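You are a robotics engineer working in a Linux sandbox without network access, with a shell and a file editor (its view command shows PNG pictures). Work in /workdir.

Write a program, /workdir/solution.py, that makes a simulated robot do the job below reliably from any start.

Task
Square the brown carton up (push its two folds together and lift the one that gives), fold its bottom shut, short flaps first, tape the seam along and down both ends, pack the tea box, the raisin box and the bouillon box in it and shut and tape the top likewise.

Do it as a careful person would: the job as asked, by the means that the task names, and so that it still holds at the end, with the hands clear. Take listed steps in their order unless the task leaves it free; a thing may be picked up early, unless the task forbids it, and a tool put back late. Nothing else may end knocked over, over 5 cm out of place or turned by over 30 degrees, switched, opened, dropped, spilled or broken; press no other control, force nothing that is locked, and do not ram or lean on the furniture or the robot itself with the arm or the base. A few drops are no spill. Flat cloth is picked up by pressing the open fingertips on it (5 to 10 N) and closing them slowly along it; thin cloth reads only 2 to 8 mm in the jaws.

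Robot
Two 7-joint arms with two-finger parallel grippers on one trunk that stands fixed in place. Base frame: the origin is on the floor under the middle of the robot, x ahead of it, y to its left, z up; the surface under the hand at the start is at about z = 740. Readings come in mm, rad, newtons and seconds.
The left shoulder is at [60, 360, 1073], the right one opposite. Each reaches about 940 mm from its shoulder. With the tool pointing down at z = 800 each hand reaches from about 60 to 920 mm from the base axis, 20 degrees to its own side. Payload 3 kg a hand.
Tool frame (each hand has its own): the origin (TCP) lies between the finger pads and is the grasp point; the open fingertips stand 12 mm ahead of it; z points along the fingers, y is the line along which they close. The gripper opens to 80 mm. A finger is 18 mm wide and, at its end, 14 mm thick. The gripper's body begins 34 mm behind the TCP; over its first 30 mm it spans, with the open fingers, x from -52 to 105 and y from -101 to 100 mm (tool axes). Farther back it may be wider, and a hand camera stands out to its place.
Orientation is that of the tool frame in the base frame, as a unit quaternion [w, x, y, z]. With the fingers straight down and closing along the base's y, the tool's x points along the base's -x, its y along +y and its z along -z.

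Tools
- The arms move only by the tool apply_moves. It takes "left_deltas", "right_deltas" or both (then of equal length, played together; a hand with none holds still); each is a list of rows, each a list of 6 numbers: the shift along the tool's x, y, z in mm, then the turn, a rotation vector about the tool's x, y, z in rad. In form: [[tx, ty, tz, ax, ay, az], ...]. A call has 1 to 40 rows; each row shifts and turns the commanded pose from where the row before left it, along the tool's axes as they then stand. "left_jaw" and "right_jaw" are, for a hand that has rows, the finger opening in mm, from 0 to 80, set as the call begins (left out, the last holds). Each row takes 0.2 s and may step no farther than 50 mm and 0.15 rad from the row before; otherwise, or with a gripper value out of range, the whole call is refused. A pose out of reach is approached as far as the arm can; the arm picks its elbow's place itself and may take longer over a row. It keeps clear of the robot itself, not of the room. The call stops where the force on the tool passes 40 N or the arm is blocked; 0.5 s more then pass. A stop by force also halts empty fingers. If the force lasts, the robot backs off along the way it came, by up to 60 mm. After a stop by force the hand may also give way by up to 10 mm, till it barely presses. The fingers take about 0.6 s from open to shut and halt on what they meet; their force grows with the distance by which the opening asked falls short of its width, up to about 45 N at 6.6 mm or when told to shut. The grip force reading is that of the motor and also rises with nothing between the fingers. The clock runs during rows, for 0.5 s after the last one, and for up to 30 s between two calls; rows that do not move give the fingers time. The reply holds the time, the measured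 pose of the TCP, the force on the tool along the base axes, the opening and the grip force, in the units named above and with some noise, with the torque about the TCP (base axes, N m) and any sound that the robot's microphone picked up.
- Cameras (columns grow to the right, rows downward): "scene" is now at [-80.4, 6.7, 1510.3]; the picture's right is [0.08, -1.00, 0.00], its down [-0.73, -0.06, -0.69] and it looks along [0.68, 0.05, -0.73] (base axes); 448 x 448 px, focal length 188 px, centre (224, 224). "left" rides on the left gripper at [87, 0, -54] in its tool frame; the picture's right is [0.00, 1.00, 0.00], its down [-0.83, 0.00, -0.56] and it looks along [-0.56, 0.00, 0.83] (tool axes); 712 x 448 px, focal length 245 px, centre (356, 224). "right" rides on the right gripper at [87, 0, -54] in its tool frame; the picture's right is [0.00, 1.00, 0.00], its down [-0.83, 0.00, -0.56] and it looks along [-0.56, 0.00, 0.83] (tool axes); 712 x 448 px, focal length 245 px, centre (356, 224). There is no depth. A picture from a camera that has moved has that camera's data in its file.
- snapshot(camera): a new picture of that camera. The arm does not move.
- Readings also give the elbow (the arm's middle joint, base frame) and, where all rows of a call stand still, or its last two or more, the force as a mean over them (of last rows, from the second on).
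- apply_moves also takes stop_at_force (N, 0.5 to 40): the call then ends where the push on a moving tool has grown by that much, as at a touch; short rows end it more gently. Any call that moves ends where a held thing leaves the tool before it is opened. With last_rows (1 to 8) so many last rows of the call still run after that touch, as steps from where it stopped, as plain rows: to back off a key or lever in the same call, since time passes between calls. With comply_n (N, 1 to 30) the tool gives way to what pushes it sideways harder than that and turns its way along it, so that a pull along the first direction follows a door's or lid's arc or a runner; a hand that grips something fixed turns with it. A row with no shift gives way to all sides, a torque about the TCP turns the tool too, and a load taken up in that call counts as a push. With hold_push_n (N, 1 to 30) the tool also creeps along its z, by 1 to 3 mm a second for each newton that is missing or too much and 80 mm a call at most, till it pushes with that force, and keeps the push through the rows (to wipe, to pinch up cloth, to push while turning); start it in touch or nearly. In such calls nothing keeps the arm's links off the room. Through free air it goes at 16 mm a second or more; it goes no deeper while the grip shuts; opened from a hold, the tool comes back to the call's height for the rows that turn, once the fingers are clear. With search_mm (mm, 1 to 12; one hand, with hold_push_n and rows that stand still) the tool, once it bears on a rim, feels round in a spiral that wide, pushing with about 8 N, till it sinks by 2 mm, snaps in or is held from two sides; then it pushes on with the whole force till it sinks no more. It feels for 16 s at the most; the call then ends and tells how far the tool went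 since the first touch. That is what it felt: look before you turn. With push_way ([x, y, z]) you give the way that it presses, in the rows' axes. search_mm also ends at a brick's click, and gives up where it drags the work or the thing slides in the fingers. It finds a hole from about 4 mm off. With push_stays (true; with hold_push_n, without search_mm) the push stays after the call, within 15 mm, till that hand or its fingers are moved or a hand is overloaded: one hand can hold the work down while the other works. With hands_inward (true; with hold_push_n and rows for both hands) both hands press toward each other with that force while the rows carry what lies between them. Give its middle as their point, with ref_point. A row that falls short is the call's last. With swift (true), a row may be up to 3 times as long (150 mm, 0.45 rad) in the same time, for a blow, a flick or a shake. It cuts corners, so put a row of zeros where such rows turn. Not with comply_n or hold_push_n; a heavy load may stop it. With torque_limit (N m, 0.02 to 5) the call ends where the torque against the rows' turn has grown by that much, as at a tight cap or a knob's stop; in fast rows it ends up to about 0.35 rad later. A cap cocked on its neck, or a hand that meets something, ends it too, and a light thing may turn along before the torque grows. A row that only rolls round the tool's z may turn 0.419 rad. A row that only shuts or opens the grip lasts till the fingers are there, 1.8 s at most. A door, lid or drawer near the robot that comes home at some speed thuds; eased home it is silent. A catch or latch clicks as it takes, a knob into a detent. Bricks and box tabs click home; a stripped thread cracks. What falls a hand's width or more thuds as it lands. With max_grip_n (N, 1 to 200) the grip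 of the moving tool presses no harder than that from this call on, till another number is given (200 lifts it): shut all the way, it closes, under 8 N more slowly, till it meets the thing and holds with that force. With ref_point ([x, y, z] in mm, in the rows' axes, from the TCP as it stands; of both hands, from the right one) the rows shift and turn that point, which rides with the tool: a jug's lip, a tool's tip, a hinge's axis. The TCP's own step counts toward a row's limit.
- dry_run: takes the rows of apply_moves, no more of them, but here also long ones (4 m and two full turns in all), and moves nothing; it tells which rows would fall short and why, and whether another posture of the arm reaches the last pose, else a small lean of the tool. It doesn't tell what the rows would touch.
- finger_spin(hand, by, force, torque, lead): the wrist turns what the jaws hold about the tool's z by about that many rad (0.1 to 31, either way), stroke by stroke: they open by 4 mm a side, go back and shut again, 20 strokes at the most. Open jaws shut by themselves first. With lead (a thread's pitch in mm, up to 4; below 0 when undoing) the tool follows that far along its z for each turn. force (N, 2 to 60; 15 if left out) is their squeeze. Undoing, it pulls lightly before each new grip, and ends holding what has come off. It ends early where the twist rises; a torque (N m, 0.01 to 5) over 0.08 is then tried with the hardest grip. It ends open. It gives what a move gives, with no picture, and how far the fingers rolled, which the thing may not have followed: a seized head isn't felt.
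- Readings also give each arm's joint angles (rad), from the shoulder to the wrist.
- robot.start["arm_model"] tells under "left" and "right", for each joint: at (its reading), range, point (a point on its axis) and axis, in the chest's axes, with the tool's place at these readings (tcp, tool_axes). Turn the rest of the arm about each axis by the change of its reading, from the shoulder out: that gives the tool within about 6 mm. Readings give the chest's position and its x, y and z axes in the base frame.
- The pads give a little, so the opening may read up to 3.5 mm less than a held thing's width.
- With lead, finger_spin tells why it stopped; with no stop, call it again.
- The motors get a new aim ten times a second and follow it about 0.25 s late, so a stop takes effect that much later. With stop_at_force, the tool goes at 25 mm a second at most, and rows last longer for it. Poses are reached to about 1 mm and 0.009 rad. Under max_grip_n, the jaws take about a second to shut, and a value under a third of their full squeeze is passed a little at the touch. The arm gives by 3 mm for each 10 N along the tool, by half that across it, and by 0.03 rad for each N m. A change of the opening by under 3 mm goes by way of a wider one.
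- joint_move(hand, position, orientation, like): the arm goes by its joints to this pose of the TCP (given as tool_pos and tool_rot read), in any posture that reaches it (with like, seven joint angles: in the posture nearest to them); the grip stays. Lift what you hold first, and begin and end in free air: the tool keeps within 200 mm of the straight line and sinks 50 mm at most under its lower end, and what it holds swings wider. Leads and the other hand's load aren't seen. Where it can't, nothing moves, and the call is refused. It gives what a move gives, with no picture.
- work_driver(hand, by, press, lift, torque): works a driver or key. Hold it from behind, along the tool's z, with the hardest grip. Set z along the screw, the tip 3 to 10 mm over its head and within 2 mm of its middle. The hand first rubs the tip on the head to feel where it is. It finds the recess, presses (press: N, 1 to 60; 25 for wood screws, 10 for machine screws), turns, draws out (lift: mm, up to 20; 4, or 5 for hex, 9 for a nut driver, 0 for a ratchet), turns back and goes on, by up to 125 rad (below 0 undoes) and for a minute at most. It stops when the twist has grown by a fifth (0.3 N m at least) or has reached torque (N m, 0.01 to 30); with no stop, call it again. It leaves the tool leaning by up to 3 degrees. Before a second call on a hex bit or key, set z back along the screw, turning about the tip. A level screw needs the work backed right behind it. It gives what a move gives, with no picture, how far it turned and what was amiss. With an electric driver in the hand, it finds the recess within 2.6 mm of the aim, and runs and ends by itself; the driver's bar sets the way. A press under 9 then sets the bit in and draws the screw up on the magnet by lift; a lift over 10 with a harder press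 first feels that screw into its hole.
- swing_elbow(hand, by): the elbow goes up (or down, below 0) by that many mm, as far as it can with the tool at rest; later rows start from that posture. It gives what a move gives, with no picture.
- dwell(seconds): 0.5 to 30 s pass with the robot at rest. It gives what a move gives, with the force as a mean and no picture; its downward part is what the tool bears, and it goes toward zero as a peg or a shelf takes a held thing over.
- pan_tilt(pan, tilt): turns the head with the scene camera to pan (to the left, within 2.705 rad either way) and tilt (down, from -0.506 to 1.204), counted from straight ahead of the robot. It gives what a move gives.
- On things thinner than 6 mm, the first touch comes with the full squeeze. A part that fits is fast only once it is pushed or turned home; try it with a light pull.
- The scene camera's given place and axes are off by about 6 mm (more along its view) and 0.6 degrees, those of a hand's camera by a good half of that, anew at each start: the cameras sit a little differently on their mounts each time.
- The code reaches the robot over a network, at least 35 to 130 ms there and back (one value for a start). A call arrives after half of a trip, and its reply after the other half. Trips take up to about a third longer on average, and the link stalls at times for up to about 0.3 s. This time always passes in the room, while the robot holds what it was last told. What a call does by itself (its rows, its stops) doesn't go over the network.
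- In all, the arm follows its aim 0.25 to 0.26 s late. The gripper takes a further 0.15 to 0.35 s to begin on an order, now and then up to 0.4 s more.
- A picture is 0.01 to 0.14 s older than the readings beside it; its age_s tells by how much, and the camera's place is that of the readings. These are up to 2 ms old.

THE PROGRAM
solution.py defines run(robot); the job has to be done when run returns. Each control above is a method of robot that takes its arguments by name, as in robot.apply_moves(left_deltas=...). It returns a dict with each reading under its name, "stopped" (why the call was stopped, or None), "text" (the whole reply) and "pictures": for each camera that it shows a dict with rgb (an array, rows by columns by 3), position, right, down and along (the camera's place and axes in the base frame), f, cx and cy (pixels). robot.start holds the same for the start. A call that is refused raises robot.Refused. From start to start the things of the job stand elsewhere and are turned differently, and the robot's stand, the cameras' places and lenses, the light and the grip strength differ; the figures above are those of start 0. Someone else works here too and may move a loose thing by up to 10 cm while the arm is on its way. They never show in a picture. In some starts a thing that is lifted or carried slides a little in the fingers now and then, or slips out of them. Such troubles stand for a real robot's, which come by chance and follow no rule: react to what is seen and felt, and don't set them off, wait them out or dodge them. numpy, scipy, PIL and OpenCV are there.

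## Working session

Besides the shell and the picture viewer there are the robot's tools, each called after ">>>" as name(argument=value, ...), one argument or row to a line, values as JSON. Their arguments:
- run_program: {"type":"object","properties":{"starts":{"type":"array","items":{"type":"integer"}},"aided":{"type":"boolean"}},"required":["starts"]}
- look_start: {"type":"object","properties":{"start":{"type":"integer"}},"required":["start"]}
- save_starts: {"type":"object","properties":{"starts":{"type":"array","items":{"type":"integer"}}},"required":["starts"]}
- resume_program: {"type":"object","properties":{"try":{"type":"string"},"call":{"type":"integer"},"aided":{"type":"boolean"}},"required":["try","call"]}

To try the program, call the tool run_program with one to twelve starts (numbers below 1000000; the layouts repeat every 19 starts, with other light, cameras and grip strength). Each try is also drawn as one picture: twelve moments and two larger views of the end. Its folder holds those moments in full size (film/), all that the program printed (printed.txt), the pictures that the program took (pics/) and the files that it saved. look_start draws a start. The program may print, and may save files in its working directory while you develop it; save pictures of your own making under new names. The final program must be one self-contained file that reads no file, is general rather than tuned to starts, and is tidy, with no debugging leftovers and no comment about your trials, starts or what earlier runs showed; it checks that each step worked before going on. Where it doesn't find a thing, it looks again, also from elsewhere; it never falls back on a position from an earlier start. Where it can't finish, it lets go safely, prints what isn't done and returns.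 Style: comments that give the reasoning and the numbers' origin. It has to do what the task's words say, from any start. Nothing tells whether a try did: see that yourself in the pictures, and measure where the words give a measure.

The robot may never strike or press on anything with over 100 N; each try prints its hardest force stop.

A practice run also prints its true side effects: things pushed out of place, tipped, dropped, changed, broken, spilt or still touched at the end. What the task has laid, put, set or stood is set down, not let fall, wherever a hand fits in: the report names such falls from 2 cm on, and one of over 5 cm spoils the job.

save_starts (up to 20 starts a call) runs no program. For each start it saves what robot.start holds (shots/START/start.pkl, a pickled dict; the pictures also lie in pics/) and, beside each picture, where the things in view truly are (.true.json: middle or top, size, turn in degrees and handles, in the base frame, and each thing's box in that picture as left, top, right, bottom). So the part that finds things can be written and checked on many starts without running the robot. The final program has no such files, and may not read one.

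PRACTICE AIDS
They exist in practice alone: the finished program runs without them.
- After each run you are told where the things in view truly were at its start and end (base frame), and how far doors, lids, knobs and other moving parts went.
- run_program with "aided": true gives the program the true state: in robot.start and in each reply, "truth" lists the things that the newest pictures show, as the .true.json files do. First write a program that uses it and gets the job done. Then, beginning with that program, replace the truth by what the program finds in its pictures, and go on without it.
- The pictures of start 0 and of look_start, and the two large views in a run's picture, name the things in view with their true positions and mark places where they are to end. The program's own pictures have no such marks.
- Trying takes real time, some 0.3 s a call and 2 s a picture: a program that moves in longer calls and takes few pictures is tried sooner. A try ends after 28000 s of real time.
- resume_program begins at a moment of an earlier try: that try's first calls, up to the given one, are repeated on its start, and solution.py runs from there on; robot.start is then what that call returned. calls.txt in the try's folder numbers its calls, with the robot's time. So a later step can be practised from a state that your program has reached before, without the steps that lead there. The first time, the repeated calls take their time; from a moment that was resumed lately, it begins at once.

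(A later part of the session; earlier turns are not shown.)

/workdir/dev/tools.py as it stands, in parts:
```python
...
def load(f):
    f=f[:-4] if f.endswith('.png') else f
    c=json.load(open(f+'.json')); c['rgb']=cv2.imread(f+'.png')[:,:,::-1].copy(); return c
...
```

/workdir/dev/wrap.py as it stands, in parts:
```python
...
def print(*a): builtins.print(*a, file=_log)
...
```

```bash
cd /workdir; sed -n 381,760p src/p4_job.py
```

```text
            shear += 90.5 - self.carton.state[3]
        raise Trouble("the carton would not stay square")

    # ---- shutting an end

    def fold_short_flaps(self):
        """Folds both short flaps well into the carton, so that they spring back no farther than half shut."""
        frame, crease = self.carton.frame(90), self.carton.middle + SHORT_CREASE

        def hands(fold, up=0.0, out=0.0):
            # Turned by 28 degrees, the gripper's body just passes between the upright long flaps.
            radius = np.interp(fold, (-50, -10, 90, 130), (60, 50, 48, 44))
            return {hand: frame.pose(at_flap(vec(10, side * (END + out), crease + up), side * Y, fold, radius,
                                             turn(X, -45 * side) @ turn(Z, -28 * side) @ DOWN))
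                    for hand, side in SIDES.items()}

        first = min(self.carton.flaps[:2]) - 15
        self.rig.move([hands(first, 110, 35), hands(first, 15, 35)], jaws=both(0))
        self.rig.move([hands(fold) for fold in span(first, 120, 6)], step=10, rest=4)
        self.feel(SIDES, Z, 2, "a short flap")
        self.rig.move([hands(fold) for fold in span(120, 15, 15)] + [hands(10, 60), hands(10, 130, 40)])
        self.carton.flaps[:2] = 60
        self.see_carton()

    def pinch(self, frame, up=0.0):
        """The right hand at the upright long flap on the carton's -b side."""
        return frame.pose((vec(0, -SIDE, self.carton.rim + 50 + up), DOWN))

    def pinch_flap(self):
        lean = 62 * sin(self.carton.flaps[3])
        frame = self.carton.frame()
        over = shifted(self.pinch(frame), frame.R @ (lean * Y))
        self.rig.go("right", shifted(over, 90 * Z), shifted(over, 50 * Z), jaw=50)
        if self.rig.go("right", over, self.pinch(frame), stop_at_force=12) or not 0.5 < self.rig.grip("right", 0) < 7:
            raise Trouble("the long flap did not come between the fingers")

    def swivel(self, yaw):
        """Turns the carton by the pinched flap, and brings it back to the work spot."""
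        start, end = self.carton.frame(), Frame(*self.spot.origin[:2], yaw)
        self.rig.go("right", *(self.pinch(start.toward(end, part), 0.5) for part in span(0, 1, 1 / 15)))
        self.rig.grip("right", 40)
        self.rig.shift("right", 80 * Z)
        self.carton.state[:3] = *end.origin[:2], yaw
        self.see_carton()

    def folding(self, hand, fold, up=0.0, out=0.0):
        """An open hand at the outside of the long flap on its side. The left one works toward the near end."""
        side, left = SIDES[hand], hand == "left"
        radius = np.interp(fold, (0, 40, 85), (60 if left else 69, 55, 50))
        return self.carton.frame().pose(at_flap(vec(-35 * left, side * (SIDE + out), self.carton.rim + up), side * Y,
                                                fold, radius, leaning(side * Y, 40 if left else 45)))

    def fold_long_flaps(self):
        """Folds the long flaps over the short ones, one after the other."""
        rig, flaps = self.rig, self.carton.flaps

        def holding(up):
            return self.carton.frame().pose(with_point(HEEL, leaning(Y, 8), (0, 30, self.carton.rim + up)))

        # A left finger on each short flap keeps them under the long one, and the carton on the table.
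        first = min(flaps[3], 10) - 20
        rig.move([{"left": holding(110), "right": self.folding("right", first, up=60, out=10)},
                  {"right": self.folding("right", first)}], jaws=both(80))
        if max(flaps[2:]) < 25:
            rig.go("left", *(holding(up) for up in [80, *span(55, -12 if self.carton.sealed else -3, 8)]))
        rig.go("right", *(self.folding("right", fold) for fold in span(first, 80, 5)), step=8)
        rig.go("left", holding(110))
        rig.go("right", self.folding("right", 92, up=-8), step=4)
        self.feel(["right"], Z, 6, "the first long flap")
        first = min(flaps[2], 10) - 20
        rig.go("left", self.folding("left", first, 110, 35), self.folding("left", first, 10, 35))
        rig.go("left", *(self.folding("left", fold) for fold in span(first, 85, 5)), step=12)
        # The left hand takes over both long flaps, so that the right one is free for the tape gun.
        rig.go("left", *(on_seam(self.carton.frame(), -45, 0, self.carton.rim + up) for up in (7, -6)), step=6)
        rig.go("right", self.folding("right", 90, up=40), self.lookout("right"))
        rig.press("left", -Z, HOLD)
        flaps[:] = 90
        self.see_carton(["right"])

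    def hold_down(self, x, y):
        above, near, on = (on_seam(self.carton.frame(), x, y, self.carton.rim + up) for up in (70, 12, -6))
        self.rig.go("left", above, near, jaw=80, step=25)
        self.rig.go("left", on, step=4, rest=3)
        self.rig.press("left", -Z, HOLD)

    # ---- taping

    def gun_grasp(self):
        return self.gun.frame().pose((GUN_GRIP + (TABLE + GUN_HEIGHT) * Z, GUN_HOLD))

    def rolling(self, x, z, pitch, y=0.0):
        """The right hand with the gun upright, its roller at x and z from the seam's middle, the handle tipped back."""
        gun = turn(Y, -pitch) @ axes(-Y, -Z)
        return self.carton.frame().pose((vec(x, y, self.carton.rim + z) + gun @ (GUN_GRIP - GUN_ROLLER), gun @ GUN_HOLD))

    def fetch_gun(self):
        for _ in range(4):
            self.hover("right", self.gun, lambda: shifted(self.gun_grasp(), 50 * Z))
            if self.gun.flipped:
                raise Trouble("the tape gun lies upside down")
            self.gun_home = self.gun_home or self.gun_grasp()
            if self.take("right", self.gun_grasp(), HANDLE_WIDTH, 200, lift=180):
                self.loads["right"] = self.gun_home
                return
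        raise Trouble("the tape gun would not stay in the hand")

    def roll_tape(self):
        """Rolls one strip up the far end, along the seam and down the near end, and tears it off on the blade."""
        frame, rim, rig = self.carton.frame(), self.carton.rim, self.rig
        wall, top = END + BOARD / 2 + ROLLER_RADIUS, BOARD / 2 + ROLLER_RADIUS    # the roller's axle at a touch
        slack = np.zeros(3)

        def roll(*stations, step=6):
            rig.go("right", *(shifted(self.rolling(*station), slack) for station in stations), step=step, rest=5)

        def press(toward, least):
            slack[:] += rig.press("right", frame.R @ toward, least, weight)

        rig.go("right", self.rolling(95, 90, 40, -150), self.rolling(95, 80, 30), step=30)
        roll((wall + 15, 28, 0), (wall + 15, -TAIL, 0), step=15)
        # The tape sticks from about 4 N on. The handle points along the push as nearly as the arm can reach.
        weight = rig.force("right")
        roll((wall - 6, -TAIL, 0))
        press(-X, 5.2)
        roll((wall - 6, -2, 0), (wall - 8, 6, 5), (wall - 17, 7, 10), (wall - 35, top - 7, 10))
        press(-Z, 7)
        roll((35, top - 7, 10), step=8)
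        press(-Z, 7)
        # The tape holds the far half shut now, so the left hand makes way and comes down behind the roller.
        rig.go("left", on_seam(frame, -45, 120, rim + 73), on_seam(frame, 35, 120, rim + 73))
        slack[:2] = 0
        roll((-85, top - 7, 35), step=10)
        press(-Z, 6)
        self.hold_down(55, 25)
        roll((1 - wall, top - 6, 40), (-9 - wall, 7, 40), (-9 - wall, -11, 85), (5 - wall, -11, 85), step=8)
        press(X, 6)
        roll((6 - wall, -TAIL, 85))
        press(X, 6)
        roll((-25 - wall, -TAIL, 85))
        for away in (70, 90, 110, 130, 150):
            roll((-away - wall, 5 - TAIL, 35), step=12)
            if rig.heard("snap"):
                break
        else:
            raise Trouble("the tape did not tear off")
        rig.move([{"left": on_seam(frame, 35, 120, rim + 110), "right": self.rolling(-190, 50, 20, -90)}], step=30)
        rig.move([{"left": self.lookout("left"), "right": self.rolling(-30, 70, 35, -230)}], step=30)

    def taped(self):
        """Whether tape shows along the seam, down the far end and down the near one. It is a deeper brown than the card."""
        def covered(view, strip):
            middle, *beside = (np.median(view.read(view.tint, view.project(self.carton.frame().points(
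                [(x, y + dy, self.carton.rim + z) for x, z in strip for dy in (-8, 8)]))), axis=0) for y in (0, -55, 55))
            return (middle - np.mean(beside, axis=0)) @ heading(300)[:2]

        views = self.see_carton()
        seam = [max(covered(view, [(x + dx, BOARD / 2) for dx in range(-12, 13, 4)]) for view in views) for x in range(-90, 91, 30)]
        self.rig.move([{hand: self.carton.frame().pose((radius * heading(bearing) + (self.carton.rim + 65) * Z, leaning(heading(bearing), lean)))
                        for hand, bearing, radius, lean in (("left", 42, 172, -10), ("right", 205, 150, 0))}])
        ends = [covered(view, [(end * (END + BOARD / 2), -z) for z in range(16, 33, 4)])
                for view, end in zip(self.look(*SIDES), (1, -1))]
        print("TAPE", np.round(seam, 2).tolist(), np.round(ends, 2).tolist())
        self.rig.move([{hand: self.lookout(hand) for hand in SIDES}])
        return vec(min(seam), *ends) > 0.12

    def put_gun_back(self):
        """Lays the gun where it was taken from, and picks it up once more if it fell short of there."""
        for _ in range(3):
            if "right" not in self.loads:
                self.fetch_gun()
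            self.put("right", self.gun_home)
            self.rig.go("right", shifted(self.gun_home, 170 * Z), jaw=80)
            if self.find(self.gun, self.look("right")):
                miss = row(self.gun_home, self.gun_grasp())
                if norm(miss[:3]) < 25 and norm(miss[3:]) < math.radians(12):
                    self.gun_home = None
                    return
        raise Trouble("the tape gun is not back in its place")

    def turn_round(self):
        """Turns the shut carton by half a turn between both hands, in the three strokes that the arms can reach."""
        def hands(frame, room, up=0.0):
            return clamp(frame, 0, self.carton.middle + 10 + up, half + room, -35)

        for quarter, half, yaw in ((0, SIDE, 48), (90, END, 132), (0, SIDE, 0)):
            start, end = self.carton.frame(quarter), Frame(*self.spot.origin[:2], yaw - quarter)
            self.rig.move([hands(start, 30, 130), hands(start, 28)], jaws=both(50))
            self.rig.move([hands(start, room) for room in (18, 11, 6, 1, -3.5)], rest=3)
            self.feel(SIDES, start.R @ Y, 3, "the carton")
            self.rig.move([hands(start.toward(end, part), -3.5, 1) for part in span(0, 1, 0.06)], step=12)
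            self.rig.move([hands(end, room) for room in (3, 10, 28)] + [hands(end, 30, 130)])
            self.carton.state[:3] = *end.origin[:2], wrap(yaw, 180)
            self.see_carton()

    def tape(self):
        for _ in range(3):
            if self.rig.force("left")[2] < HOLD / 2:
                if min(self.carton.flaps[2:]) < 80:
                    self.fold_long_flaps()
                else:
                    self.hold_down(-45, 0)
            self.fetch_gun()
            self.roll_tape()
            self.put_gun_back()
            seam, far_end, near_end = self.taped()
            if seam and near_end:
                if far_end:
                    return
                # At the far end the gun is a long lever, too long for a weak grip. At the near end it is not.
                self.turn_round()
        raise Trouble("the tape does not cover the seam and both ends")

    def turn_seam_ahead(self):
        self.pinch_flap()
        self.swivel(0)

    # ---- packing

    def tip_over(self):
        """Tips the carton toward the robot by a quarter turn, which is all that the wrists have room for."""
        rig, frame, spot = self.rig, self.carton.frame(), self.spot
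        squeeze, on_end = SIDE - 3.5, LENGTH / 2 + BOARD
        # Where the hands hold, and how high that is before and after. The second hold is
        # 12 nearer the opening, so that the grippers end clear of the table.
        x, before, below, attitude = {"standing": (0, OPEN, on_end, "on end"),
                                      "on end": (12, on_end, SEALED + 12, "standing")}[self.carton.attitude]
        with self.leading_to(Carton(attitude, True, *spot.origin[:2], 0)):
            rig.move([clamp(frame, x, 1020, 170, 10), clamp(frame, x, TABLE + before, 120, 50)], jaws=both(50))
            rig.move([clamp(frame, x, TABLE + before, half, 50) for half in (105, 95, 88, 83, 78, squeeze)], rest=3)
            self.feel(SIDES, Y, 3, "the carton")
            rig.move([clamp(frame.toward(spot, tip / 90), x * (1 - tip / 90), TABLE + 6 + before * cos(tip) + below * sin(tip),
                            squeeze, 50 - tip) for tip in span(0, 90, 6)], step=8)
            rig.move([clamp(spot, 0, TABLE + below, half, -40) for half in (squeeze, 83)], step=3)
            rig.move([clamp(spot, 0, TABLE + below, 97, -40), clamp(spot, 0, 920, 115, -20), clamp(spot, 0, 1000, 140, 0)])

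    def bend_out(self, frame, hands, half, crease, farthest, leans):
        """Bends flaps outward so far that they stay out, since the hand is wider than the opening."""
        def at(fold, up=0.0):
            lean = np.interp(fold, (-120, 0), leans)
            return {hand: frame.pose(at_flap(vec(0, SIDES[hand] * half, self.carton.middle + crease + up),
                                             SIDES[hand] * Y, fold, 56, leaning(SIDES[hand] * Y, lean), inside=True))
                    for hand in hands}

        self.rig.move([at(4, 70)], jaws=dict.fromkeys(hands, 70))
        self.rig.move([at(fold) for fold in span(4, farthest, 6)], step=10, rest=4)
        self.feel(hands, Z, 1.5, "a flap")
        self.rig.move([at(fold) for fold in span(farthest, -30, 15)] + [at(-30, 80)])

    def spread_long_flap(self):
        """Bends one long flap out and turns it toward the robot. The other stays upright, to hold the carton by."""
        self.pinch_flap()
        if self.carton.flaps[2] > -40:
            self.bend_out(self.carton.frame(), ["left"], SIDE, LONG_CREASE, -130, (15, 36))
            self.rig.go("left", shifted(self.lookout("left"), 100 * Y))
            self.carton.flaps[2] = -66
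        self.swivel(90)

    def spread_short_flaps(self):
        self.bend_out(self.carton.frame(90), SIDES, END, SHORT_CREASE, -120, (25, 25))
        self.carton.flaps[:2] = -60
        self.see_carton()

    def stow(self, box, side):
        """Sets the box in the hand down in the carton: at its right end (side -1), its left end (1) or between (0)."""
        # At the ends the hand rolls by 22 degrees, so that its body clears the end wall.
        roll = 22 * side
        height = TABLE + 2 * BOARD + (box.size[2] + 2) * cos(roll) + box.size[1] / 2 * abs(sin(roll))
        pose = self.carton.frame(90).pose((vec(-4, 48 * side, height), turn(X, roll) @ leaning(-X, -12)))
        over = shifted(pose, (OVER_FLAPS - height) * Z)
        if self.carry("left", over, shifted(pose, 110 * Z)) and self.carry("left", shifted(pose, -4 * Z), stop_at_force=5):
            if self.rig.pose("left")[0][2] > self.carton.rim - 12:
                raise Trouble(f"the {box.name} does not go down into the carton")
            self.rig.grip("left", box.size[1] + 6)
            del self.loads["left"]
        self.rig.shift("left", (OVER_FLAPS - self.rig.aim["left"][0][2]) * Z)

    def holds(self, box):
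        """Whether the box's colour shows on the carton's floor, over at least a third of its smaller face."""
        frame = self.carton.frame(90)
        self.rig.go("left", frame.pose((vec(65, 0, OVER_FLAPS + 30), DOWN)), jaw=80)
        view, = self.look("left")
        floor = frame.points([(x, y, TABLE + 40) for x in range(-74, 75, 2) for y in range(-104, 105, 2)])
        area = 4 * view.read(view.mask(box.colour).astype(np.float32), view.project(floor)).sum()
        print("AREA", box.name, area, box.size[0] * box.size[1], [round(4 * view.read(view.mask(c).astype(np.float32), view.project(floor)).sum()) for c in BOXES])
        return area > box.size[0] * box.size.min() / 3

    def pack(self, name, side):
        box = next(box for box in self.boxes if box.colour == name)
        self.step_aside(*SIDES)
        for _ in range(6):
            hold = self.approach(box, **PACKING_GRIP)
            if hold is None:
                self.park(box)
            elif self.take("left", box.frame().pose(hold), box.size[1], 25, lift=OVER_FLAPS - hold[0][2]):
                self.stow(box, side)
                if self.holds(box):
                    self.see_carton(["left"])
                    self.boxes.remove(box)
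                    return
                self.step_aside("left")
        raise Trouble(f"the {box.name} is not in the carton")

    # ---- when a step fails

    def let_go(self):
        """Backs both hands out of the work, and sets what they carry down where it came from."""
        for hand in reversed(SIDES):
            if hand in self.loads and self.carry(hand, shifted(self.rig.aim[hand], 120 * Z)):
                self.put(hand, self.loads[hand])
        for hand in SIDES:
            if 1.5 < self.rig.width(hand) < 12:
                self.rig.grip(hand, 30)
        backed = {hand: shifted(pose, -50 * pose[1][:, 2]) for hand, pose in self.rig.aim.items()}
        self.rig.move([backed, {hand: shifted(pose, max(0, 1050 - pose[0][2]) * Z) for hand, pose in backed.items()}], step=15)

    def attempt(self, name, step):
        """Does a step, and after a mishap takes a fresh look and does it again, twice at most."""
        for _ in range(2):
            try:
                return step()
            except Trouble as trouble:
                print(f"Trying again to {name}: {trouble}")
            self.let_go()
            if self.spot:
                self.see_carton()
        return step()

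    def steps(self):
        def shutting(end):
            return [(f"fold the {end}'s short flaps", self.fold_short_flaps),
                    (f"turn the {end}'s seam ahead", self.turn_seam_ahead),
                    (f"fold the {end}'s long flaps", self.fold_long_flaps),
                    (f"tape the {end}", self.tape)]

        return [("find the things", self.survey),
                ("make room", self.clear_room),
                ("open the carton", self.open_up),
                ("stand it up", self.stand_up),
                ("square it", self.square),
                *shutting("bottom"),
                ("tip the carton on end", self.tip_over),
                ("tip it onto its bottom", self.tip_over),
                ("spread a long flap", self.spread_long_flap),
                ("spread the short flaps", self.spread_short_flaps),
                *((f"pack the {name} box", functools.partial(self.pack, name, side)) for name, side in zip(BOXES, (-1, 1, 0))),
                *shutting("top")]


def run(robot):
    job = Job(robot)
    steps = job.steps()
    for number, (name, step) in enumerate(steps):
        try:
            job.attempt(name, step)
        except Trouble as trouble:
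            print(f"Could not {name}: {trouble}")
            print("Not done:", "; ".join(name for name, _ in steps[number:]))
            try:
                job.let_go()
            except Trouble as hindrance:
                print("Could not clear the hands:", hindrance)
            return
    print("The carton is packed and taped.")
```

```bash
cd /workdir; cat dev/build.py dev/wrap.py dev/sum.sh dev/lg.sh dev/ed.py dev/tapes.py dev/pic.py; ls runs | tail -20
```

```text
#!/usr/bin/env python3
# build.py final | build.py LAST [trydir stage] [+extra.py]
import sys,glob,pickle,base64
src=''.join(open(f).read()+('\n' if i<3 else '') for i,f in enumerate(sorted(glob.glob('/workdir/src/p*.py'))))
a=[x for x in sys.argv[1:] if x[0]!='+']; ex=[x[1:] for x in sys.argv[1:] if x[0]=='+']
if a[0]!='final':
    res=None
    if len(a)>1:
        f=glob.glob(f'/workdir/runs/{a[1]}*/**/state.pkl',recursive=True)[0]; st=pickle.load(open(f,'rb'))['states'][int(a[2])]
        res=base64.b64encode(st); print(f.split('/')[3],'resume at call',pickle.loads(st)[1])
    src+=open('/workdir/dev/wrap.py').read()+f'LAST={a[0]}\nRESUME={res!r}\n'+''.join(open(e).read() for e in ex)
open('/workdir/solution.py','w').write(src); compile(src,'s','exec')


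# ================= DEV HARNESS =================
import builtins, pickle, base64, sys, time, traceback, json
np.set_printoptions(precision=1, suppress=True, linewidth=200)
_log = open("log.txt", "w", buffering=1)
def print(*a): builtins.print(*a, file=_log)
def iv(v): return "(" + ",".join(str(int(round(x))) for x in v) + ")"
class Proxy:
    def __init__(s, robot, n):
        s.r, s.n, s.start, s.Refused, s.T, s.last, s.t, s.pics = robot, n, robot.start, robot.Refused, {}, {}, 0, 0
    def truth(s, r):
        t = r.get("truth"); o = ""
        for e in (t["things"] if isinstance(t, dict) else t) if t else []:
            k = e["name"]; s.T[k] = dict(e, n=s.n)
            if "now" in e: v = "".join(w[0] for w in k.split()[2:]).upper().replace("BF", "b").replace("TF", "t") + f"={round(e['now'])} "; key = round(e["now"] / 3)
            elif k not in ("brown carton inside",):
                c = e.get('centre', e.get('top'))
                v = f"{k.split()[-1 if 'box' not in k else 0]}{iv(c)}y{e.get('yaw', 0):.0f}{'t%s' % e['tilt'] if e.get('tilt') else ''} "; key = v
            else: continue
            if s.last.get(k) != key and not k.endswith(("back wall", "right wall")): o += v
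            s.last[k] = key
        return o
    def __getattr__(s, name):
        f = getattr(s.r, name)
        def call(**a):
            r = f(**a); s.n += 1; JOINTS[s.n] = {k: v for k, v in r.items() if k.endswith(("angles", "elbow", "_pos", "_rot"))}; s.t = r.get("time", s.t); tr = s.truth(r)
            fr = [x for x in traceback.extract_stack()[:-1] if x.name not in ("call", "move", "go", "shift", "grip", "<listcomp>", "look", "carry", "roll")][-1]
            o = f" #{s.n} {s.t:.0f}s {fr.name}"
            if name == "snapshot":
                s.pics += 1; o += f" pic{s.pics} {a['camera']}"
            for h in SIDES:
                F = r.get(h + "_wrist_force")
                if F is not None and (h + "_deltas" in a or norm(F) > 4.5):
                    o += f" {h[0].upper()}{iv(r[h + '_tool_pos'])}" + (f"F{iv(F)}" if norm(F) > 1.8 else "") + f"w{r[h + '_width']:.0f}"
            if name == "joint_move": o += f" {a['hand']} {r[a['hand'] + '_joint angles']}"
            if r.get("heard"): o += f" heard={r['heard']}"
            if r.get("stopped"): o += " TOUCH" if "as much as was asked" in r["stopped"] else " STOP " + r["stopped"][:200]
            ex = [l for l in r.get("text", "").split("\n") if l and l != "taken" and not any(l.startswith(k) for k in ("stops so far", "time:", "left_", "right_", "chest", "head pan", "left joints allow", "right joints allow", "heard", "stopped")) and "as much as was asked" not in l]
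            print(o + (" | " + tr if tr else "") + (" >> " + " / ".join(ex)[:300] if ex else ""))
            return r
        return call
def draw(v, things):
    im = np.clip(v.rgb, 0, 255).astype(np.uint8)[:, :, ::-1].copy()
    for t in things:
        for p in outline(v, t.parts(t.state))[4]: cv2.circle(im, (int(round(p[0] * 4)), int(round(p[1] * 4))), 4, (255, 0, 255), -1, cv2.LINE_AA, 2)
    return im
def versus(t):
    T = PX.T
    try:
        if t.name == "carton":
            if t.state[3] > 170:
                e = T["brown carton"]; c, yaw = vec(*e["centre"]) + 75 * heading(e["yaw"]), e["yaw"]
            else:
                e = T["brown carton left wall"]; L, R = vec(*e["centre"]), vec(*T["brown carton right wall"]["centre"]); c = (L + R) / 2; yaw = T["brown carton"]["yaw"]
                if T["brown carton right wall"]["n"] < PX.n - 2: return ""
        else:
            e = T["red tape gun" if "gun" in t.name else t.name]; c, yaw = vec(*e["centre"]), e["yaw"]
        return " err(%.1f %.1f %.1f)" % (*(t.state[:2] - c[:2]), wrap(t.state[2] - yaw, 180))
    except KeyError: return ""
_fit, _find, _q = fit, Job.find, []
def fit(*a, **k):
    q = _fit(*a, **k); _q.append(round(q, 2)); return q
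def find(self, thing, views, *a, **k):
    del _q[:]; before = pickle.dumps({k: v for k, v in thing.__dict__.items()}); ok = _find(self, thing, views, *a, **k)
    print(f"  FIND#{PX.n} {thing.name} {'ok' if ok else 'NO'} q{_q} {iv(thing.state)}{versus(thing)}")
    cv2.imwrite(f"f{PX.n:03d}_{thing.name.split()[0]}.jpg", np.hstack([draw(v, [thing]) for v in views[-2:]]), [1, 80])
    FINDS.append(dict(n=PX.n, pic=PX.pics, count=len(views), cls=type(thing).__name__, before=before, after=thing.state.copy(), truth=dict(PX.T), mounts={h: m.copy() for h, m in self.rig.mounts.items()}, casts=self.rig.casts, table=self.table.__dict__))
    return ok
Job.find = find
_after = after
ERR = []
_move = Rig.move
def move(self, legs, *a, **k):
    r = _move(self, legs, *a, **k)
    if not r:
        for h, p in legs[-1].items():
            if norm(self.force(h)) < 1.5: e = row(p, self.pose(h)); ERR.append((norm(e[:3]), math.degrees(norm(e[3:]))))
    return r
Rig.move = move
FINDS = []; JOINTS = {}
def freeze(o):
    if type(o).__name__ in ("Job", "Rig", "Frame", "Gun", "Box", "Carton", "Table"):
        return ("@", type(o).__name__, {k: freeze(v) for k, v in o.__dict__.items() if k not in ("robot", "reply")})
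    if isinstance(o, list): return [freeze(v) for v in o]
    return o
def thaw(o):
    if isinstance(o, tuple) and len(o) == 3 and isinstance(o[0], str) and o[0] == "@":
        x = object.__new__(globals()[o[1]]); x.__dict__.update({k: thaw(v) for k, v in o[2].items()}); return x
    if isinstance(o, list): return [thaw(v) for v in o]
    return o
def run(robot):
    global PX
    first, states = 0, {}
    if RESUME:
        first, n, st = pickle.loads(base64.b64decode(RESUME)); PX = Proxy(robot, n); job = Job(PX); old = thaw(st)
        job.rig.__dict__.update(old.__dict__.pop("rig").__dict__); job.__dict__.update(old.__dict__)
    else:
        PX = Proxy(robot, 0); job = Job(PX)
    PX.truth(robot.start); STEPS = job.steps()
    try:
        for k in range(first, len(STEPS) + 1):
            states[k] = pickle.dumps((k, PX.n, freeze(job)))
            if k > LAST or k == len(STEPS): break
            print(f"== {k} {STEPS[k][0]} (call {PX.n}, {PX.t:.0f}s)")
            job.attempt(*STEPS[k])
            if k == 0: print("  CAL", job.table.__dict__, *[m for m in job.rig.mounts.values()], *[t.name[:4] + versus(t) for t in [job.carton, job.gun] + job.boxes])
        EXTRA(job)
        print(f"== END ok {PX.t:.0f}s"); builtins.print("ok")
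    except Exception as e:
        print(f"== FAIL in {k}: {e!r}"[:300]); builtins.print("FAIL", k, repr(e)[:150])
        if not isinstance(e, Trouble): print(traceback.format_exc()[-900:])
        for c in ("scene", "left", "right"): PX.snapshot(camera=c)
    print("ERR", np.percentile(ERR, (50, 90, 100), axis=0).T.round(2).tolist() if ERR else "")
    pickle.dump(dict(states=states, finds=FINDS, joints=JOINTS), open("state.pkl", "wb"))
def EXTRA(job): pass
#!/bin/bash
/workdir/dev/show.sh 0 $1 | sed 's/(the readings are from after the stop); the commanded pose is now the measured one//; s/; the commanded pose is now the measured one//; s/the force on the tool passed its limit//; s/approached as far as the arm can//' | cut -c1-230
#!/bin/bash
# lg.sh try from to
sed -n "/^ #$2 /,/^ #$3 /p" /workdir/runs/$1/log.txt | grep -v ' pic[0-9]* \(left\|right\)$' | sed 's/(the readings are from after the stop); the commanded pose is now the measured one//; s/the force on the tool passed its limit//' | cut -c1-${4:-210}
import glob
def ed(n,*pairs):
    p=glob.glob(f'/workdir/src/p{n}*.py')[0] if isinstance(n,int) else n; s=open(p).read()
    for a,b in zip(pairs[::2],pairs[1::2]):
        if s.count(a)!=1: print('!! count',s.count(a),a[:70]); continue
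        s=s.replace(a,b)
    open(p,'w').write(s)
def method(n,name,text):
    """replace a whole def (method or function) by text"""
    import re
    p=glob.glob(f'/workdir/src/p{n}*.py')[0]; L=open(p).read().split('\n')
    i=[k for k,l in enumerate(L) if re.match(rf'( {{4}})?def {name}\(',l)]
    if len(i)!=1: print('!! def',name,len(i)); return
    i=i[0]; ind=len(L[i])-len(L[i].lstrip()); j=i+1
    while j<len(L) and (not L[j].strip() or len(L[j])-len(L[j].lstrip())>ind): j+=1
    while not L[j-1].strip(): j-=1
    L[i:j]=text.strip('\n').split('\n') if text.strip() else []; open(p,'w').write('\n'.join(L))
#!/usr/bin/env python3
import sys,glob,re
for f in sorted(glob.glob(f'/workdir/runs/{sys.argv[1]}*/log.txt')):
    o=[]
    for l in open(f):
        m=re.match(r' #(\d+) \d+s (roll_tape|press|lay|bear).* R\((\d+),(-?\d+),(\d+)\)(F\(([-\d,]+)\))?',l)
        if m:
            x=int(m[3])
            if x>770 or x<410 or len(sys.argv)>2: o.append(('#'+m[1]+' ' if not o else '')+f"{'p' if m[2]=='press' else ''}{x},{m[5]}[{(m[7] or '').split(',')[0]}]"+'r'*l.count('rip')+'S'*l.count('snap'))
        if l.startswith('TAPE'): print(f.split('/')[3][-2:],' '.join(o),l.strip().split('] [')[1]); o=[]
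#!/usr/bin/env python3
# pic.py try fn [k]: files of the pictures taken in function fn
import sys,glob,re
d=glob.glob(f'/workdir/runs/{sys.argv[1]}')[0]; L=open(d+'/log.txt').read()
pics=[p for p in sorted(glob.glob(d+'/pics/*.png')) if '/000_' not in p]
total=max(int(x) for x in re.findall(r' pic(\d+) ',L)); pics=pics[-total:]
fs=[pics[int(n)-1] for n in re.findall(rf's {sys.argv[2]} pic(\d+) ',L)]
print(*(eval('fs[%s]'%sys.argv[3]) if len(sys.argv)>3 else fs))
046_start55
047_start55
048_start45
048_start46
048_start47
048_start50
048_start52
048_start55
049_start47
050_start50
051_start0
051_start46
051_start50
051_start52
052_start45
052_start47
052_start50
052_start52
052_start55
052_start6
```

```bash
cd /workdir; dev/lg.sh 052_start50 80 140 230; ls runs/052_start50 runs/052_start50/film
```

```text
 #80 168s see_carton L(599,-28,933)F(0,1,17)w80 R(580,-171,1107)w0
 #81 169s unwind L(599,-28,933)F(-1,2,17)w80 right [0.148, -0.099, 0.147, 2.143, 0.255, 0.935, -0.97]
  FIND#82 carton ok q[0.84] (655,-29,-2,89,91,90,90,91) err(-0.4 3.6 -1.9)
== 8 tape the bottom (call 82, 169s)
 #83 172s hover L(599,-28,933)F(-1,0,16)w80 R(713,-528,927)w80
  FIND#84 tape gun ok q[1.0] (752,-503,11) err(-1.4 -0.3 0.7)
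 #85 174s take L(599,-28,933)F(-1,2,17)w80 R(714,-526,815)w38
 #86 176s take L(599,-28,933)F(0,2,17)w80 R(716,-527,770)F(1,-1,1)w38 | gun(753,-503,769)y11 
 #87 178s take L(599,-28,933)F(-1,1,17)w80 R(716,-527,770)F(2,-1,2)w22 | gun(753,-503,769)y10 
 #88 180s take L(599,-28,933)F(1,1,16)w80 R(714,-528,951)w0 | gun(604,-469,785)y10t94 
Something slipped out of the right hand.
 #89 181s hover L(599,-28,933)F(0,1,18)w80 R(714,-528,929)w80 | gun(583,-470,781)y-2t90 
  FIND#90 tape gun NO q[0.0, 0.0, 0.0, 0.0, 0.0, 0.0, 0.0, 0.0] (752,-503,11) err(168.6 -33.3 12.7)
 #91 183s seek L(599,-28,933)F(0,1,17)w80 R(715,-527,1039)w80
 #92 185s seek L(599,-28,933)F(-1,1,17)w80 R(590,-431,1041)w80
  FIND#93 tape gun NO q[0.0, 0.0, 0.0, 0.0, 0.13, 0.27, 0.24, 0.53] (752,-503,11) err(168.6 -33.3 12.7)
 #94 188s seek L(599,-28,933)F(0,1,16)w80 R(621,-530,1039)w80
  FIND#95 tape gun NO q[0.0, 0.0, 0.0, 0.0, 0.13, 0.19, 0.14, 0.51] (752,-503,11) err(168.6 -33.3 12.7)
 #96 194s seek L(599,-28,933)F(0,2,17)w80 R(691,-598,1040)w80
  FIND#97 tape gun NO q[0.0, 0.0, 0.0, 0.0, 0.09, 0.16, 0.16, 0.31] (752,-503,11) err(168.6 -33.3 12.7)
Trying again to tape the bottom: the tape gun is not to be seen
 #98 200s let_go L(589,6,1049)w80 R(691,-599,1090)w80 | carton(655,61,866)y176t90 Fb=53 Bb=53 Ft=2 Bt=0 
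 #99 203s see_carton L(579,110,1108)w0 R(581,-171,1108)w0
  FIND#101 carton ok q[0.81] (646,-15,-4,88,91,90,56,90) err(-0.3 0.8 0.0)
 #102 205s fold_long_flaps L(647,9,1040)w80 R(639,-122,993)w80
 #103 210s fold_long_flaps R(643,-50,943)F(-1,0,3)w80 | carton(655,60,866)y176t90 Bb=79 Ft=2 
 #104 210s fold_long_flaps L(648,9,1040)w80
 #105 212s fold_long_flaps R(644,-49,933)F(-4,0,19)w80 | carton(655,61,866)y176t90 Bb=90 Ft=2 
 #106 214s fold_long_flaps L(622,124,993)w80 R(644,-49,933)F(-4,1,19)w80
 #107 219s fold_long_flaps L(613,22,939)F(2,0,4)w80 R(644,-49,933)F(-3,0,19)w80 | Fb=83 
 #108 221s fold_long_flaps L(600,-11,933)F(-1,1,15)w80 R(644,-50,933)F(-3,-2,19)w80 | carton(655,60,866)y176t90 Fb=90 Ft=1 
 #109 223s fold_long_flaps L(600,-11,933)F(-2,0,15)w80 R(579,-169,1110)w80 | carton(655,59,866)y176t90 
 #110 225s press L(600,-12,933)F(-4,1,22)w80 | Bt=2 
 #111 227s press L(600,-12,933)F(-4,1,17)w80
 #112 228s see_carton L(600,-12,933)F(-5,0,16)w80 R(579,-169,1108)w0
  FIND#113 carton ok q[0.92] (645,-17,-5,88,90,90,90,88) err(-1.7 1.3 -0.8)
 #114 231s hover L(601,-12,933)F(-4,1,17)w80 R(716,-527,927)w80
  FIND#115 tape gun NO q[0.0, 0.0, 0.0, 0.0, 0.0, 0.0, 0.0, 0.0] (752,-503,11) err(168.6 -33.3 12.7)
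 #116 233s seek L(601,-12,933)F(-3,0,15)w80 R(716,-525,1039)w80
 #117 234s seek L(601,-12,933)F(-2,0,15)w80 R(588,-430,1039)w80
  FIND#118 tape gun NO q[0.0, 0.0, 0.0, 0.0, 0.13, 0.36, 0.25, 0.44] (752,-503,11) err(168.6 -33.3 12.7)
 #119 237s seek L(601,-12,933)F(-3,1,17)w80 R(620,-533,1040)w80
  FIND#120 tape gun NO q[0.0, 0.0, 0.0, 0.0, 0.11, 0.16, 0.12, 0.37] (752,-503,11) err(168.6 -33.3 12.7)
 #121 243s seek L(601,-12,933)F(-4,0,17)w80 R(691,-601,1040)w80
  FIND#122 tape gun NO q[0.0, 0.0, 0.0, 0.0, 0.1, 0.15, 0.12, 0.26] (752,-503,11) err(168.6 -33.3 12.7)
Trying again to tape the bottom: the tape gun is not to be seen
 #123 249s let_go L(593,24,1049)w80 R(691,-600,1088)w80 | carton(653,78,866)y173t90 Fb=53 Bb=53 Rb=88 Lb=88 Ft=2 Bt=0 
 #124 252s see_carton L(580,110,1108)w0 R(580,-169,1108)w0
  FIND#126 carton ok q[0.86] (641,2,-7,88,90,90,55,89) err(-0.4 -0.3 -0.3)
 #127 254s fold_long_flaps L(644,24,1041)w80 R(628,-104,993)w80
 #128 259s fold_long_flaps R(636,-35,942)F(0,0,4)w80 | carton(653,77,866)y173t90 Bb=79 Rb=89 Lb=89 LW=88 Ft=1 
 #129 260s fold_long_flaps L(644,24,1040)w80
 #130 261s fold_long_flaps R(636,-34,933)F(-2,0,20)w80 | Bb=90 
 #131 263s fold_long_flaps L(623,144,992)w80 R(636,-34,933)F(-4,0,21)w80
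 #132 268s fold_long_flaps L(610,40,940)F(-1,0,4)w80 R(636,-34,933)F(-2,1,19)w80 | Fb=83 
 #133 271s fold_long_flaps L(596,10,933)F(-2,3,17)w80 R(636,-35,933)F(-1,-1,19)w80 | carton(653,76,866)y173t90 Fb=90 
 #134 272s fold_long_flaps L(596,9,933)F(-1,1,17)w80 R(577,-169,1109)w80 | carton(653,75,866)y173t90 Bt=2 
 #135 274s see_carton L(596,9,933)F(-3,2,18)w80 R(579,-170,1106)w0
  FIND#136 carton ok q[0.88] (639,0,-9,89,90,90,88,90) err(-2.2 1.1 -1.8)
 #137 277s hover L(596,8,933)F(-3,1,19)w80 R(715,-527,930)w80
  FIND#138 tape gun NO q[0.0, 0.0, 0.0, 0.0, 0.0, 0.0, 0.0, 0.0] (752,-503,11) err(168.6 -33.3 12.7)
 #139 279s seek L(596,9,933)F(-2,1,18)w80 R(715,-530,1039)w80
 #140 280s seek L(596,9,933)F(-2,1,17)w80 R(589,-431,1039)w80
runs/052_start50:
calls.txt
f009_bouillon.jpg
f009_carton.jpg
f009_raisin.jpg
f009_tape.jpg
f009_tea.jpg
f011_raisin.jpg
f020_raisin.jpg
f024_carton.jpg
f031_carton.jpg
f042_carton.jpg
f049_carton.jpg
f055_carton.jpg
f061_carton.jpg
f070_carton.jpg
f082_carton.jpg
f084_tape.jpg
f090_tape.jpg
f093_tape.jpg
f095_tape.jpg
f097_tape.jpg
f101_carton.jpg
f113_carton.jpg
f115_tape.jpg
f118_tape.jpg
f120_tape.jpg
f122_tape.jpg
f126_carton.jpg
f136_carton.jpg
f138_tape.jpg
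f141_tape.jpg
f143_tape.jpg
f145_tape.jpg
film
film.png
log.txt
pics
printed.txt
solution.py
state.pkl

runs/052_start50/film:
00_0s.png
01_23s.png
02_43s.png
03_61s.png
04_81s.png
05_110s.png
06_136s.png
07_164s.png
08_194s.png
09_231s.png
10_272s.png
11_292s.png
```

```bash
cd /workdir; cat dev/mont.py; python3 dev/mont.py m 2 1.0 $(python3 dev/pic.py 052_start50 seek 0:3) runs/052_start50/film/08_194s.png
```

```text
#!/usr/bin/env python3
# mont.py out cols scale files...   (file may end with :x0,y0,x1,y1 and/or :r to rotate 180)
import sys,cv2,numpy as np,os
out,cols,sc=sys.argv[1],int(sys.argv[2]),float(sys.argv[3])
ims=[]
for f in sys.argv[4:]:
    a=f.split(':'); im=cv2.imread(a[0])
    for o in a[1:]:
        if o=='r': im=im[::-1,::-1].copy()
        else:
            x0,y0,x1,y1=map(int,o.split(',')); im=im[y0:y1,x0:x1]
    im=cv2.resize(im,None,fx=sc,fy=sc,interpolation=cv2.INTER_CUBIC if sc>1 else cv2.INTER_AREA)
    cv2.putText(im,os.path.basename(a[0])[:-4],(3,12),0,0.45,(0,255,255),1)
    ims.append(im)
h=max(i.shape[0] for i in ims);w=max(i.shape[1] for i in ims)
rows=(len(ims)+cols-1)//cols
M=np.zeros((rows*h,cols*w,3),np.uint8)
for k,i in enumerate(ims): M[k//cols*h:k//cols*h+i.shape[0],k%cols*w:k%cols*w+i.shape[1]]=i
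cv2.imwrite('/workdir/pics/'+out+'.png',M)
```

View /workdir/pics/m.png

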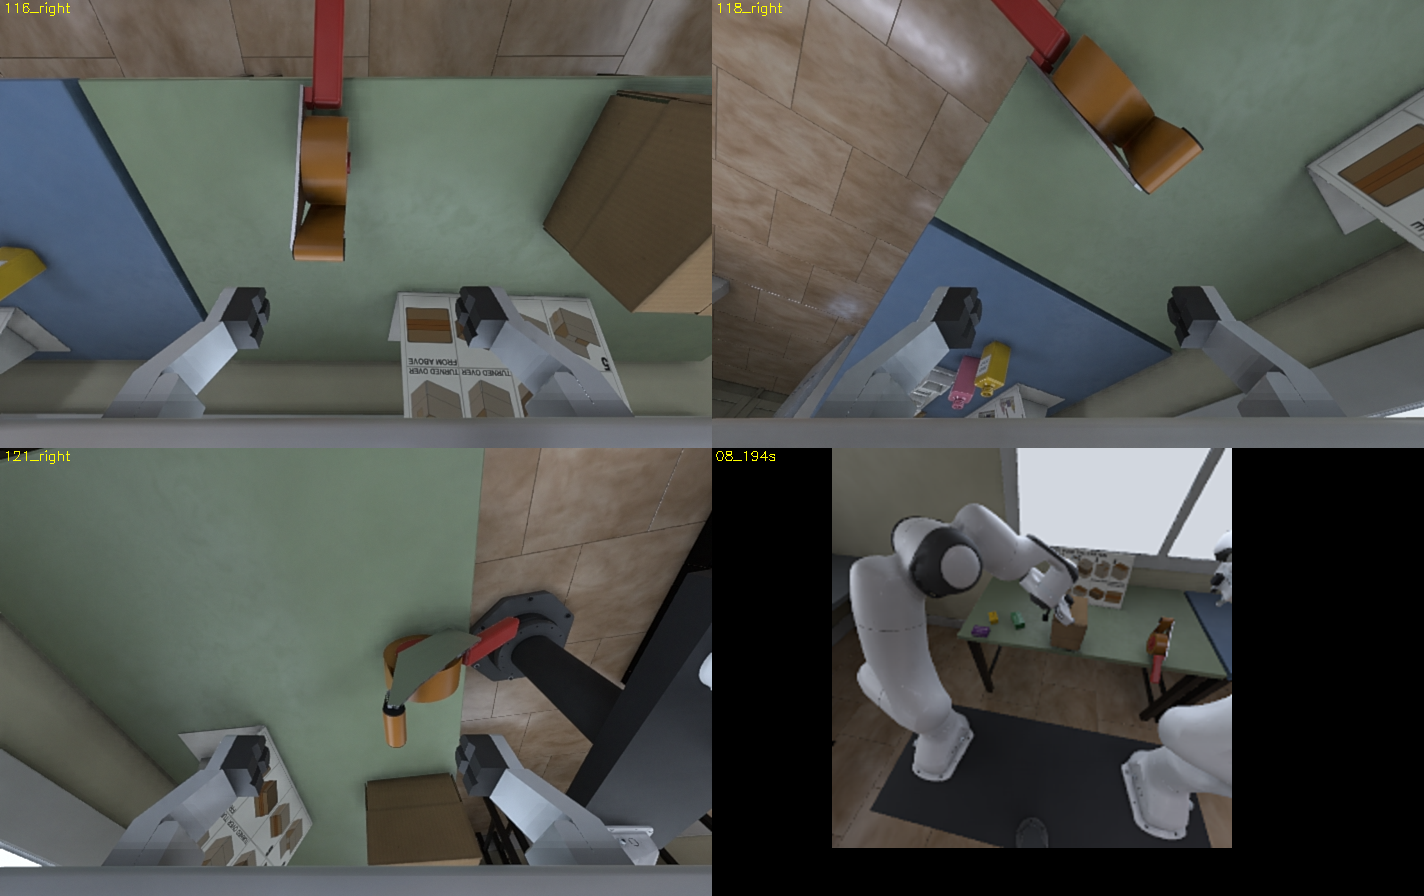

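```bash
cd /workdir; grep -B1 -A1 -H "slipped\|left the tool\|leaves the" runs/*/log.txt | cut -c1-220 | head -60; grep -n "^8[6-9]\|^ *8[6-9]" runs/052_start50/calls.txt | cut -c1-300; cat runs/052_start50/printed.txt | head
```

```text
runs/046_start46/log.txt- #152 324s take L(605,-30,933)F(-2,0,15)w79 R(694,-709,770)F(0,-1,2)w22
runs/046_start46/log.txt: #153 326s take R(695,-706,937)F(-1,0,2)w0 STOP stopped in row 6 (right hand): the held thing left the tool; the commanded pose is now the measured one | gun(738,-696,769)y-15 
runs/046_start46/log.txt- #154 328s take R(695,-707,935)w0
runs/046_start46/log.txt:Something slipped out of the right hand.
runs/046_start46/log.txt- #155 330s hover R(694,-709,927)w80
--
runs/046_start46/log.txt- #160 337s take R(694,-701,949)w0 | gun(723,-690,769)y-16 
runs/046_start46/log.txt:Something slipped out of the right hand.
runs/046_start46/log.txt- #161 338s hover R(694,-701,929)w80
--
runs/048_start46/log.txt- #235 507s take L(569,288,773)w54 | raisin(569,288,755)y90 
runs/048_start46/log.txt: #236 509s take L(569,288,931)w24 STOP stopped in row 7 (left hand): the held thing left the tool; the commanded pose is now the measured one | raisin(567,287,755)y91 
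runs/048_start46/log.txt- #237 511s take L(569,288,930)w0
runs/048_start46/log.txt:Something slipped out of the left hand.
runs/048_start46/log.txt- #238 512s hover L(569,288,881)w80
--
runs/048_start46/log.txt- #330 716s roll_tape L(580,110,1034)w80 R(539,-263,1083)F(0,0,-4)w22 | gun(577,-263,1059)y-1t90 
runs/048_start46/log.txt: #331 721s put R(700,-707,910)w0 heard=thud STOP stopped in row 24 (right hand): the held thing left the tool; the commanded pose is now the measured one | gun(686,-862,769)y23 
runs/048_start46/log.txt- #332 722s put R(699,-707,912)w0
runs/048_start46/log.txt:Something slipped out of the right hand.
runs/048_start46/log.txt- #333 724s put_gun_back R(697,-706,941)w80
--
runs/048_start50/log.txt- #136 272s put R(717,-528,801)w0 TOUCH | gun(766,-510,769)y13 
runs/048_start50/log.txt:Something slipped out of the right hand.
runs/048_start50/log.txt- #137 273s put_gun_back R(717,-529,938)w80
--
runs/051_start46/log.txt- #14 30s take R(692,-707,770)F(0,0,2)w22
runs/051_start46/log.txt: #15 32s take R(693,-706,950)w0 STOP stopped in row 6 (right hand): the held thing left the tool; the commanded pose is now the measured one | gun(716,-704,769)y-6 
runs/051_start46/log.txt- #16 34s take R(693,-706,950)w0
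runs/051_start46/log.txt:Something slipped out of the right hand.
runs/051_start46/log.txt- #17 35s hover R(693,-707,930)w80
--
runs/052_start50/log.txt- #88 180s take L(599,-28,933)F(1,1,16)w80 R(714,-528,951)w0 | gun(604,-469,785)y10t94 
runs/052_start50/log.txt:Something slipped out of the right hand.
runs/052_start50/log.txt- #89 181s hover L(599,-28,933)F(0,1,18)w80 R(714,-528,929)w80 | gun(583,-470,781)y-2t90 
86:86 176.4 s apply_moves
87:87 177.6 s apply_moves
88:88 179.5 s apply_moves
89:89 180.7 s apply_moves
FAIL 8 Trouble('the tape gun is not to be seen')
```

```bash
cd /workdir; for d in 048_start50 050_start50 051_start50 052_start52 052_start6; do echo $d; grep " take .*R(" runs/$d/log.txt | cut -c1-170; done; ls runs | sed 's/.*_//' | sort | uniq -c | tr '\n' ' '
```

```text
048_start50
 #116 211s take L(600,-28,933)F(-1,1,17)w80 R(716,-528,814)w38
 #117 213s take L(600,-28,933)F(-1,2,18)w80 R(715,-528,769)F(0,0,3)w38
 #118 214s take L(600,-28,933)F(1,1,16)w80 R(714,-528,769)F(1,1,2)w22 | gun(753,-503,769)y10t1 
 #119 216s take L(600,-28,933)F(0,1,16)w80 R(714,-525,946)F(0,0,-3)w22 | gun(752,-500,947)y11t1 
 #162 314s take L(602,-22,933)F(-5,-1,18)w80 R(729,-535,814)w38
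 #163 317s take L(602,-22,933)F(-3,0,18)w80 R(729,-534,770)w38
 #164 318s take L(602,-22,933)F(-3,0,18)w80 R(729,-535,770)F(-2,-1,2)w22 | gun(765,-508,769)y13 
 #165 320s take L(602,-22,933)F(-5,0,18)w80 R(729,-537,949)F(0,0,-4)w22 | gun(766,-510,948)y13 
 #213 424s take L(599,-13,933)F(0,0,19)w80 R(733,-535,814)w38
 #214 427s take L(599,-13,933)F(1,0,17)w80 R(731,-533,770)F(-1,-1,3)w38 | gun(768,-507,769)y13 
 #215 428s take L(599,-13,933)F(0,0,17)w80 R(731,-533,769)F(-1,-2,1)w22 | gun(768,-506,769)y14t1 
 #216 430s take L(599,-13,933)F(0,0,19)w80 R(732,-533,950)F(0,0,-4)w22 | gun(768,-507,950)y14t1 
050_start50
 #116 211s take L(600,-28,933)F(0,1,17)w80 R(716,-529,813)w38
 #117 214s take L(600,-28,933)F(0,1,17)w80 R(716,-528,769)F(0,0,2)w38
 #118 215s take L(600,-28,933)F(0,0,18)w80 R(716,-528,769)F(1,1,2)w22 | gun(753,-504,769)y10t1 
 #119 217s take L(600,-28,933)F(-1,2,17)w80 R(715,-526,947)F(0,0,-4)w22 | gun(752,-501,947)y10t1 
051_start50
 #12 17s take R(715,-526,814)w38
 #13 19s take R(716,-527,770)w38
 #14 20s take R(715,-527,770)F(0,-1,3)w22
 #15 22s take R(716,-528,950)F(-1,1,-4)w22 | gun(754,-504,949)y11 
052_start52
 #134 262s take L(628,-35,933)F(-3,1,24)w80 R(846,-636,815)w38
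 #135 264s take L(628,-35,933)F(-2,1,25)w80 R(845,-639,770)w38
 #136 266s take L(628,-35,933)F(-2,0,22)w80 R(844,-639,770)F(0,-1,3)w22 | gun(883,-616,769)y8 
 #137 268s take L(628,-35,933)F(-3,1,24)w80 R(844,-640,949)F(0,0,-4)w22 | gun(883,-617,948)y8t1 
 #280 587s take L(624,-30,859)F(-6,4,22)w80 R(843,-640,811)w38
 #281 589s take L(624,-30,859)F(-6,3,22)w80 R(843,-640,766)F(-3,-1,3)w38 | gun(882,-616,770)y8t2 
 #282 591s take L(624,-30,859)F(-6,4,22)w80 R(843,-640,766)F(-1,0,3)w22 | gun(882,-618,770)y8t2 
 #283 593s take L(624,-30,859)F(-6,4,23)w80 R(846,-640,949)F(0,-1,-4)w22 | gun(884,-617,953)y8t2 
052_start6
 #117 232s take L(604,-29,933)F(-1,-1,20)w80 R(751,-485,817)w38
 #118 234s take L(604,-28,933)F(-1,0,19)w80 R(751,-486,770)w38 | gun(774,-449,769)y34 
 #119 236s take L(604,-28,933)F(-2,1,20)w80 R(751,-485,769)F(1,0,3)w22 | gun(775,-449,769)y34 
 #120 238s take L(604,-28,933)F(-4,1,22)w80 R(749,-485,948)F(1,0,-5)w22 | gun(772,-448,947)y34 
 #266 560s take L(600,-28,859)F(-2,2,22)w80 R(749,-488,815)F(0,-1,2)w38
 #267 564s take L(600,-28,859)F(-3,2,22)w80 R(748,-488,769)F(1,1,2)w38
 #268 565s take L(600,-28,859)F(-2,3,22)w80 R(748,-488,769)F(0,0,2)w22 | gun(772,-451,769)y34 
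 #269 567s take L(600,-28,859)F(-2,2,22)w80 R(746,-488,948)F(0,0,-3)w22 | carton(641,48,792)y1t90 tea(646,-27,763)y-89 gun(770,-450,949)y34t1 
      3 start0       3 start1       2 start12      34 start13       2 start16       1 start17       2 start2       3 start45       3 start46       4 start47       5 start50       4 start52       4 start55       4 start6       1 start8 
```

```bash
cd /workdir; cat dev/off.py; python3 - <<'E'
import json,glob
d=json.load(open(glob.glob('/workdir/shots/12/pics/*right*.true.json')[0]))
for e in (d['things'] if isinstance(d,dict) else d):
    if 'gun' in e['name'] or 'tape' in e['name']: print(e)
import pickle
s=pickle.load(open('/workdir/runs/052_start50/state.pkl','rb'))
for f in s['finds']:
    if f['n'] in (84,97): print(f['truth']['red tape gun'], f['pic'], f['count'])
E
```

```text
import sys,glob,pickle,time; sys.path.insert(0,'/workdir/dev')
from tools import load
for f in sorted(glob.glob('/workdir/src/p*.py')): exec(open(f).read())
np.set_printoptions(precision=2,suppress=True,linewidth=200)
def finds(d):
    d=glob.glob(f'/workdir/runs/{d}*')[0] if d[0]!='/' else d
    pics=[p for p in sorted(glob.glob(d+'/pics/*.png')) if '/000_' not in p]
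    F=pickle.load(open(d+'/state.pkl','rb'))['finds']
    import re
    total=max([int(x) for x in re.findall(r' pic(\d+) ',open(d+'/log.txt').read())]); pics=pics[-total:]
    for f in F: f['files']=pics[f['pic']-f['count']:f['pic']]; f['dir']=d; f['pics']=pics
    return F
def mkview(f,p,mounts=None):
    h='left' if 'left' in p else 'right'; t=object.__new__(Table); t.__dict__.update(f['table'])
    v=View(load(p),f['casts'][h],(mounts or f['mounts'])[h]); v.leave_out_floor(t); return v
def views(f,mounts=None): return [mkview(f,p,mounts) for p in f['files']]
def thing(f):
    t=object.__new__(globals()[f['cls']]); t.__dict__.update(pickle.loads(f['before'])); return t
def draw(v,things):
    im=np.clip(v.rgb,0,255).astype(np.uint8)[:,:,::-1].copy()
    for t in things:
        for p in outline(v,t.parts(t.state))[4]: cv2.circle(im,(int(round(p[0]*4)),int(round(p[1]*4))),3,(255,0,255),-1,cv2.LINE_AA,2)
    return im
{'name': 'red tape gun', 'centre': [753.0, -503.0, 769.0], 'size': [307.0, 125.0, 58.0], 'yaw': 10.0, 'tilt': 0, 'foot_top_z': [740.0, 798.0], 'handles': [[664.0, -537.0, 769.0]], 'n': 84} 24 1
{'name': 'red tape gun', 'centre': [583.0, -470.0, 781.0], 'size': [307.0, 125.0, 58.0], 'yaw': -2.0, 'tilt': 90, 'foot_top_z': [643.0, 919.0], 'handles': [[496.0, -467.0, 743.0]], 'n': 90} 28 3
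```

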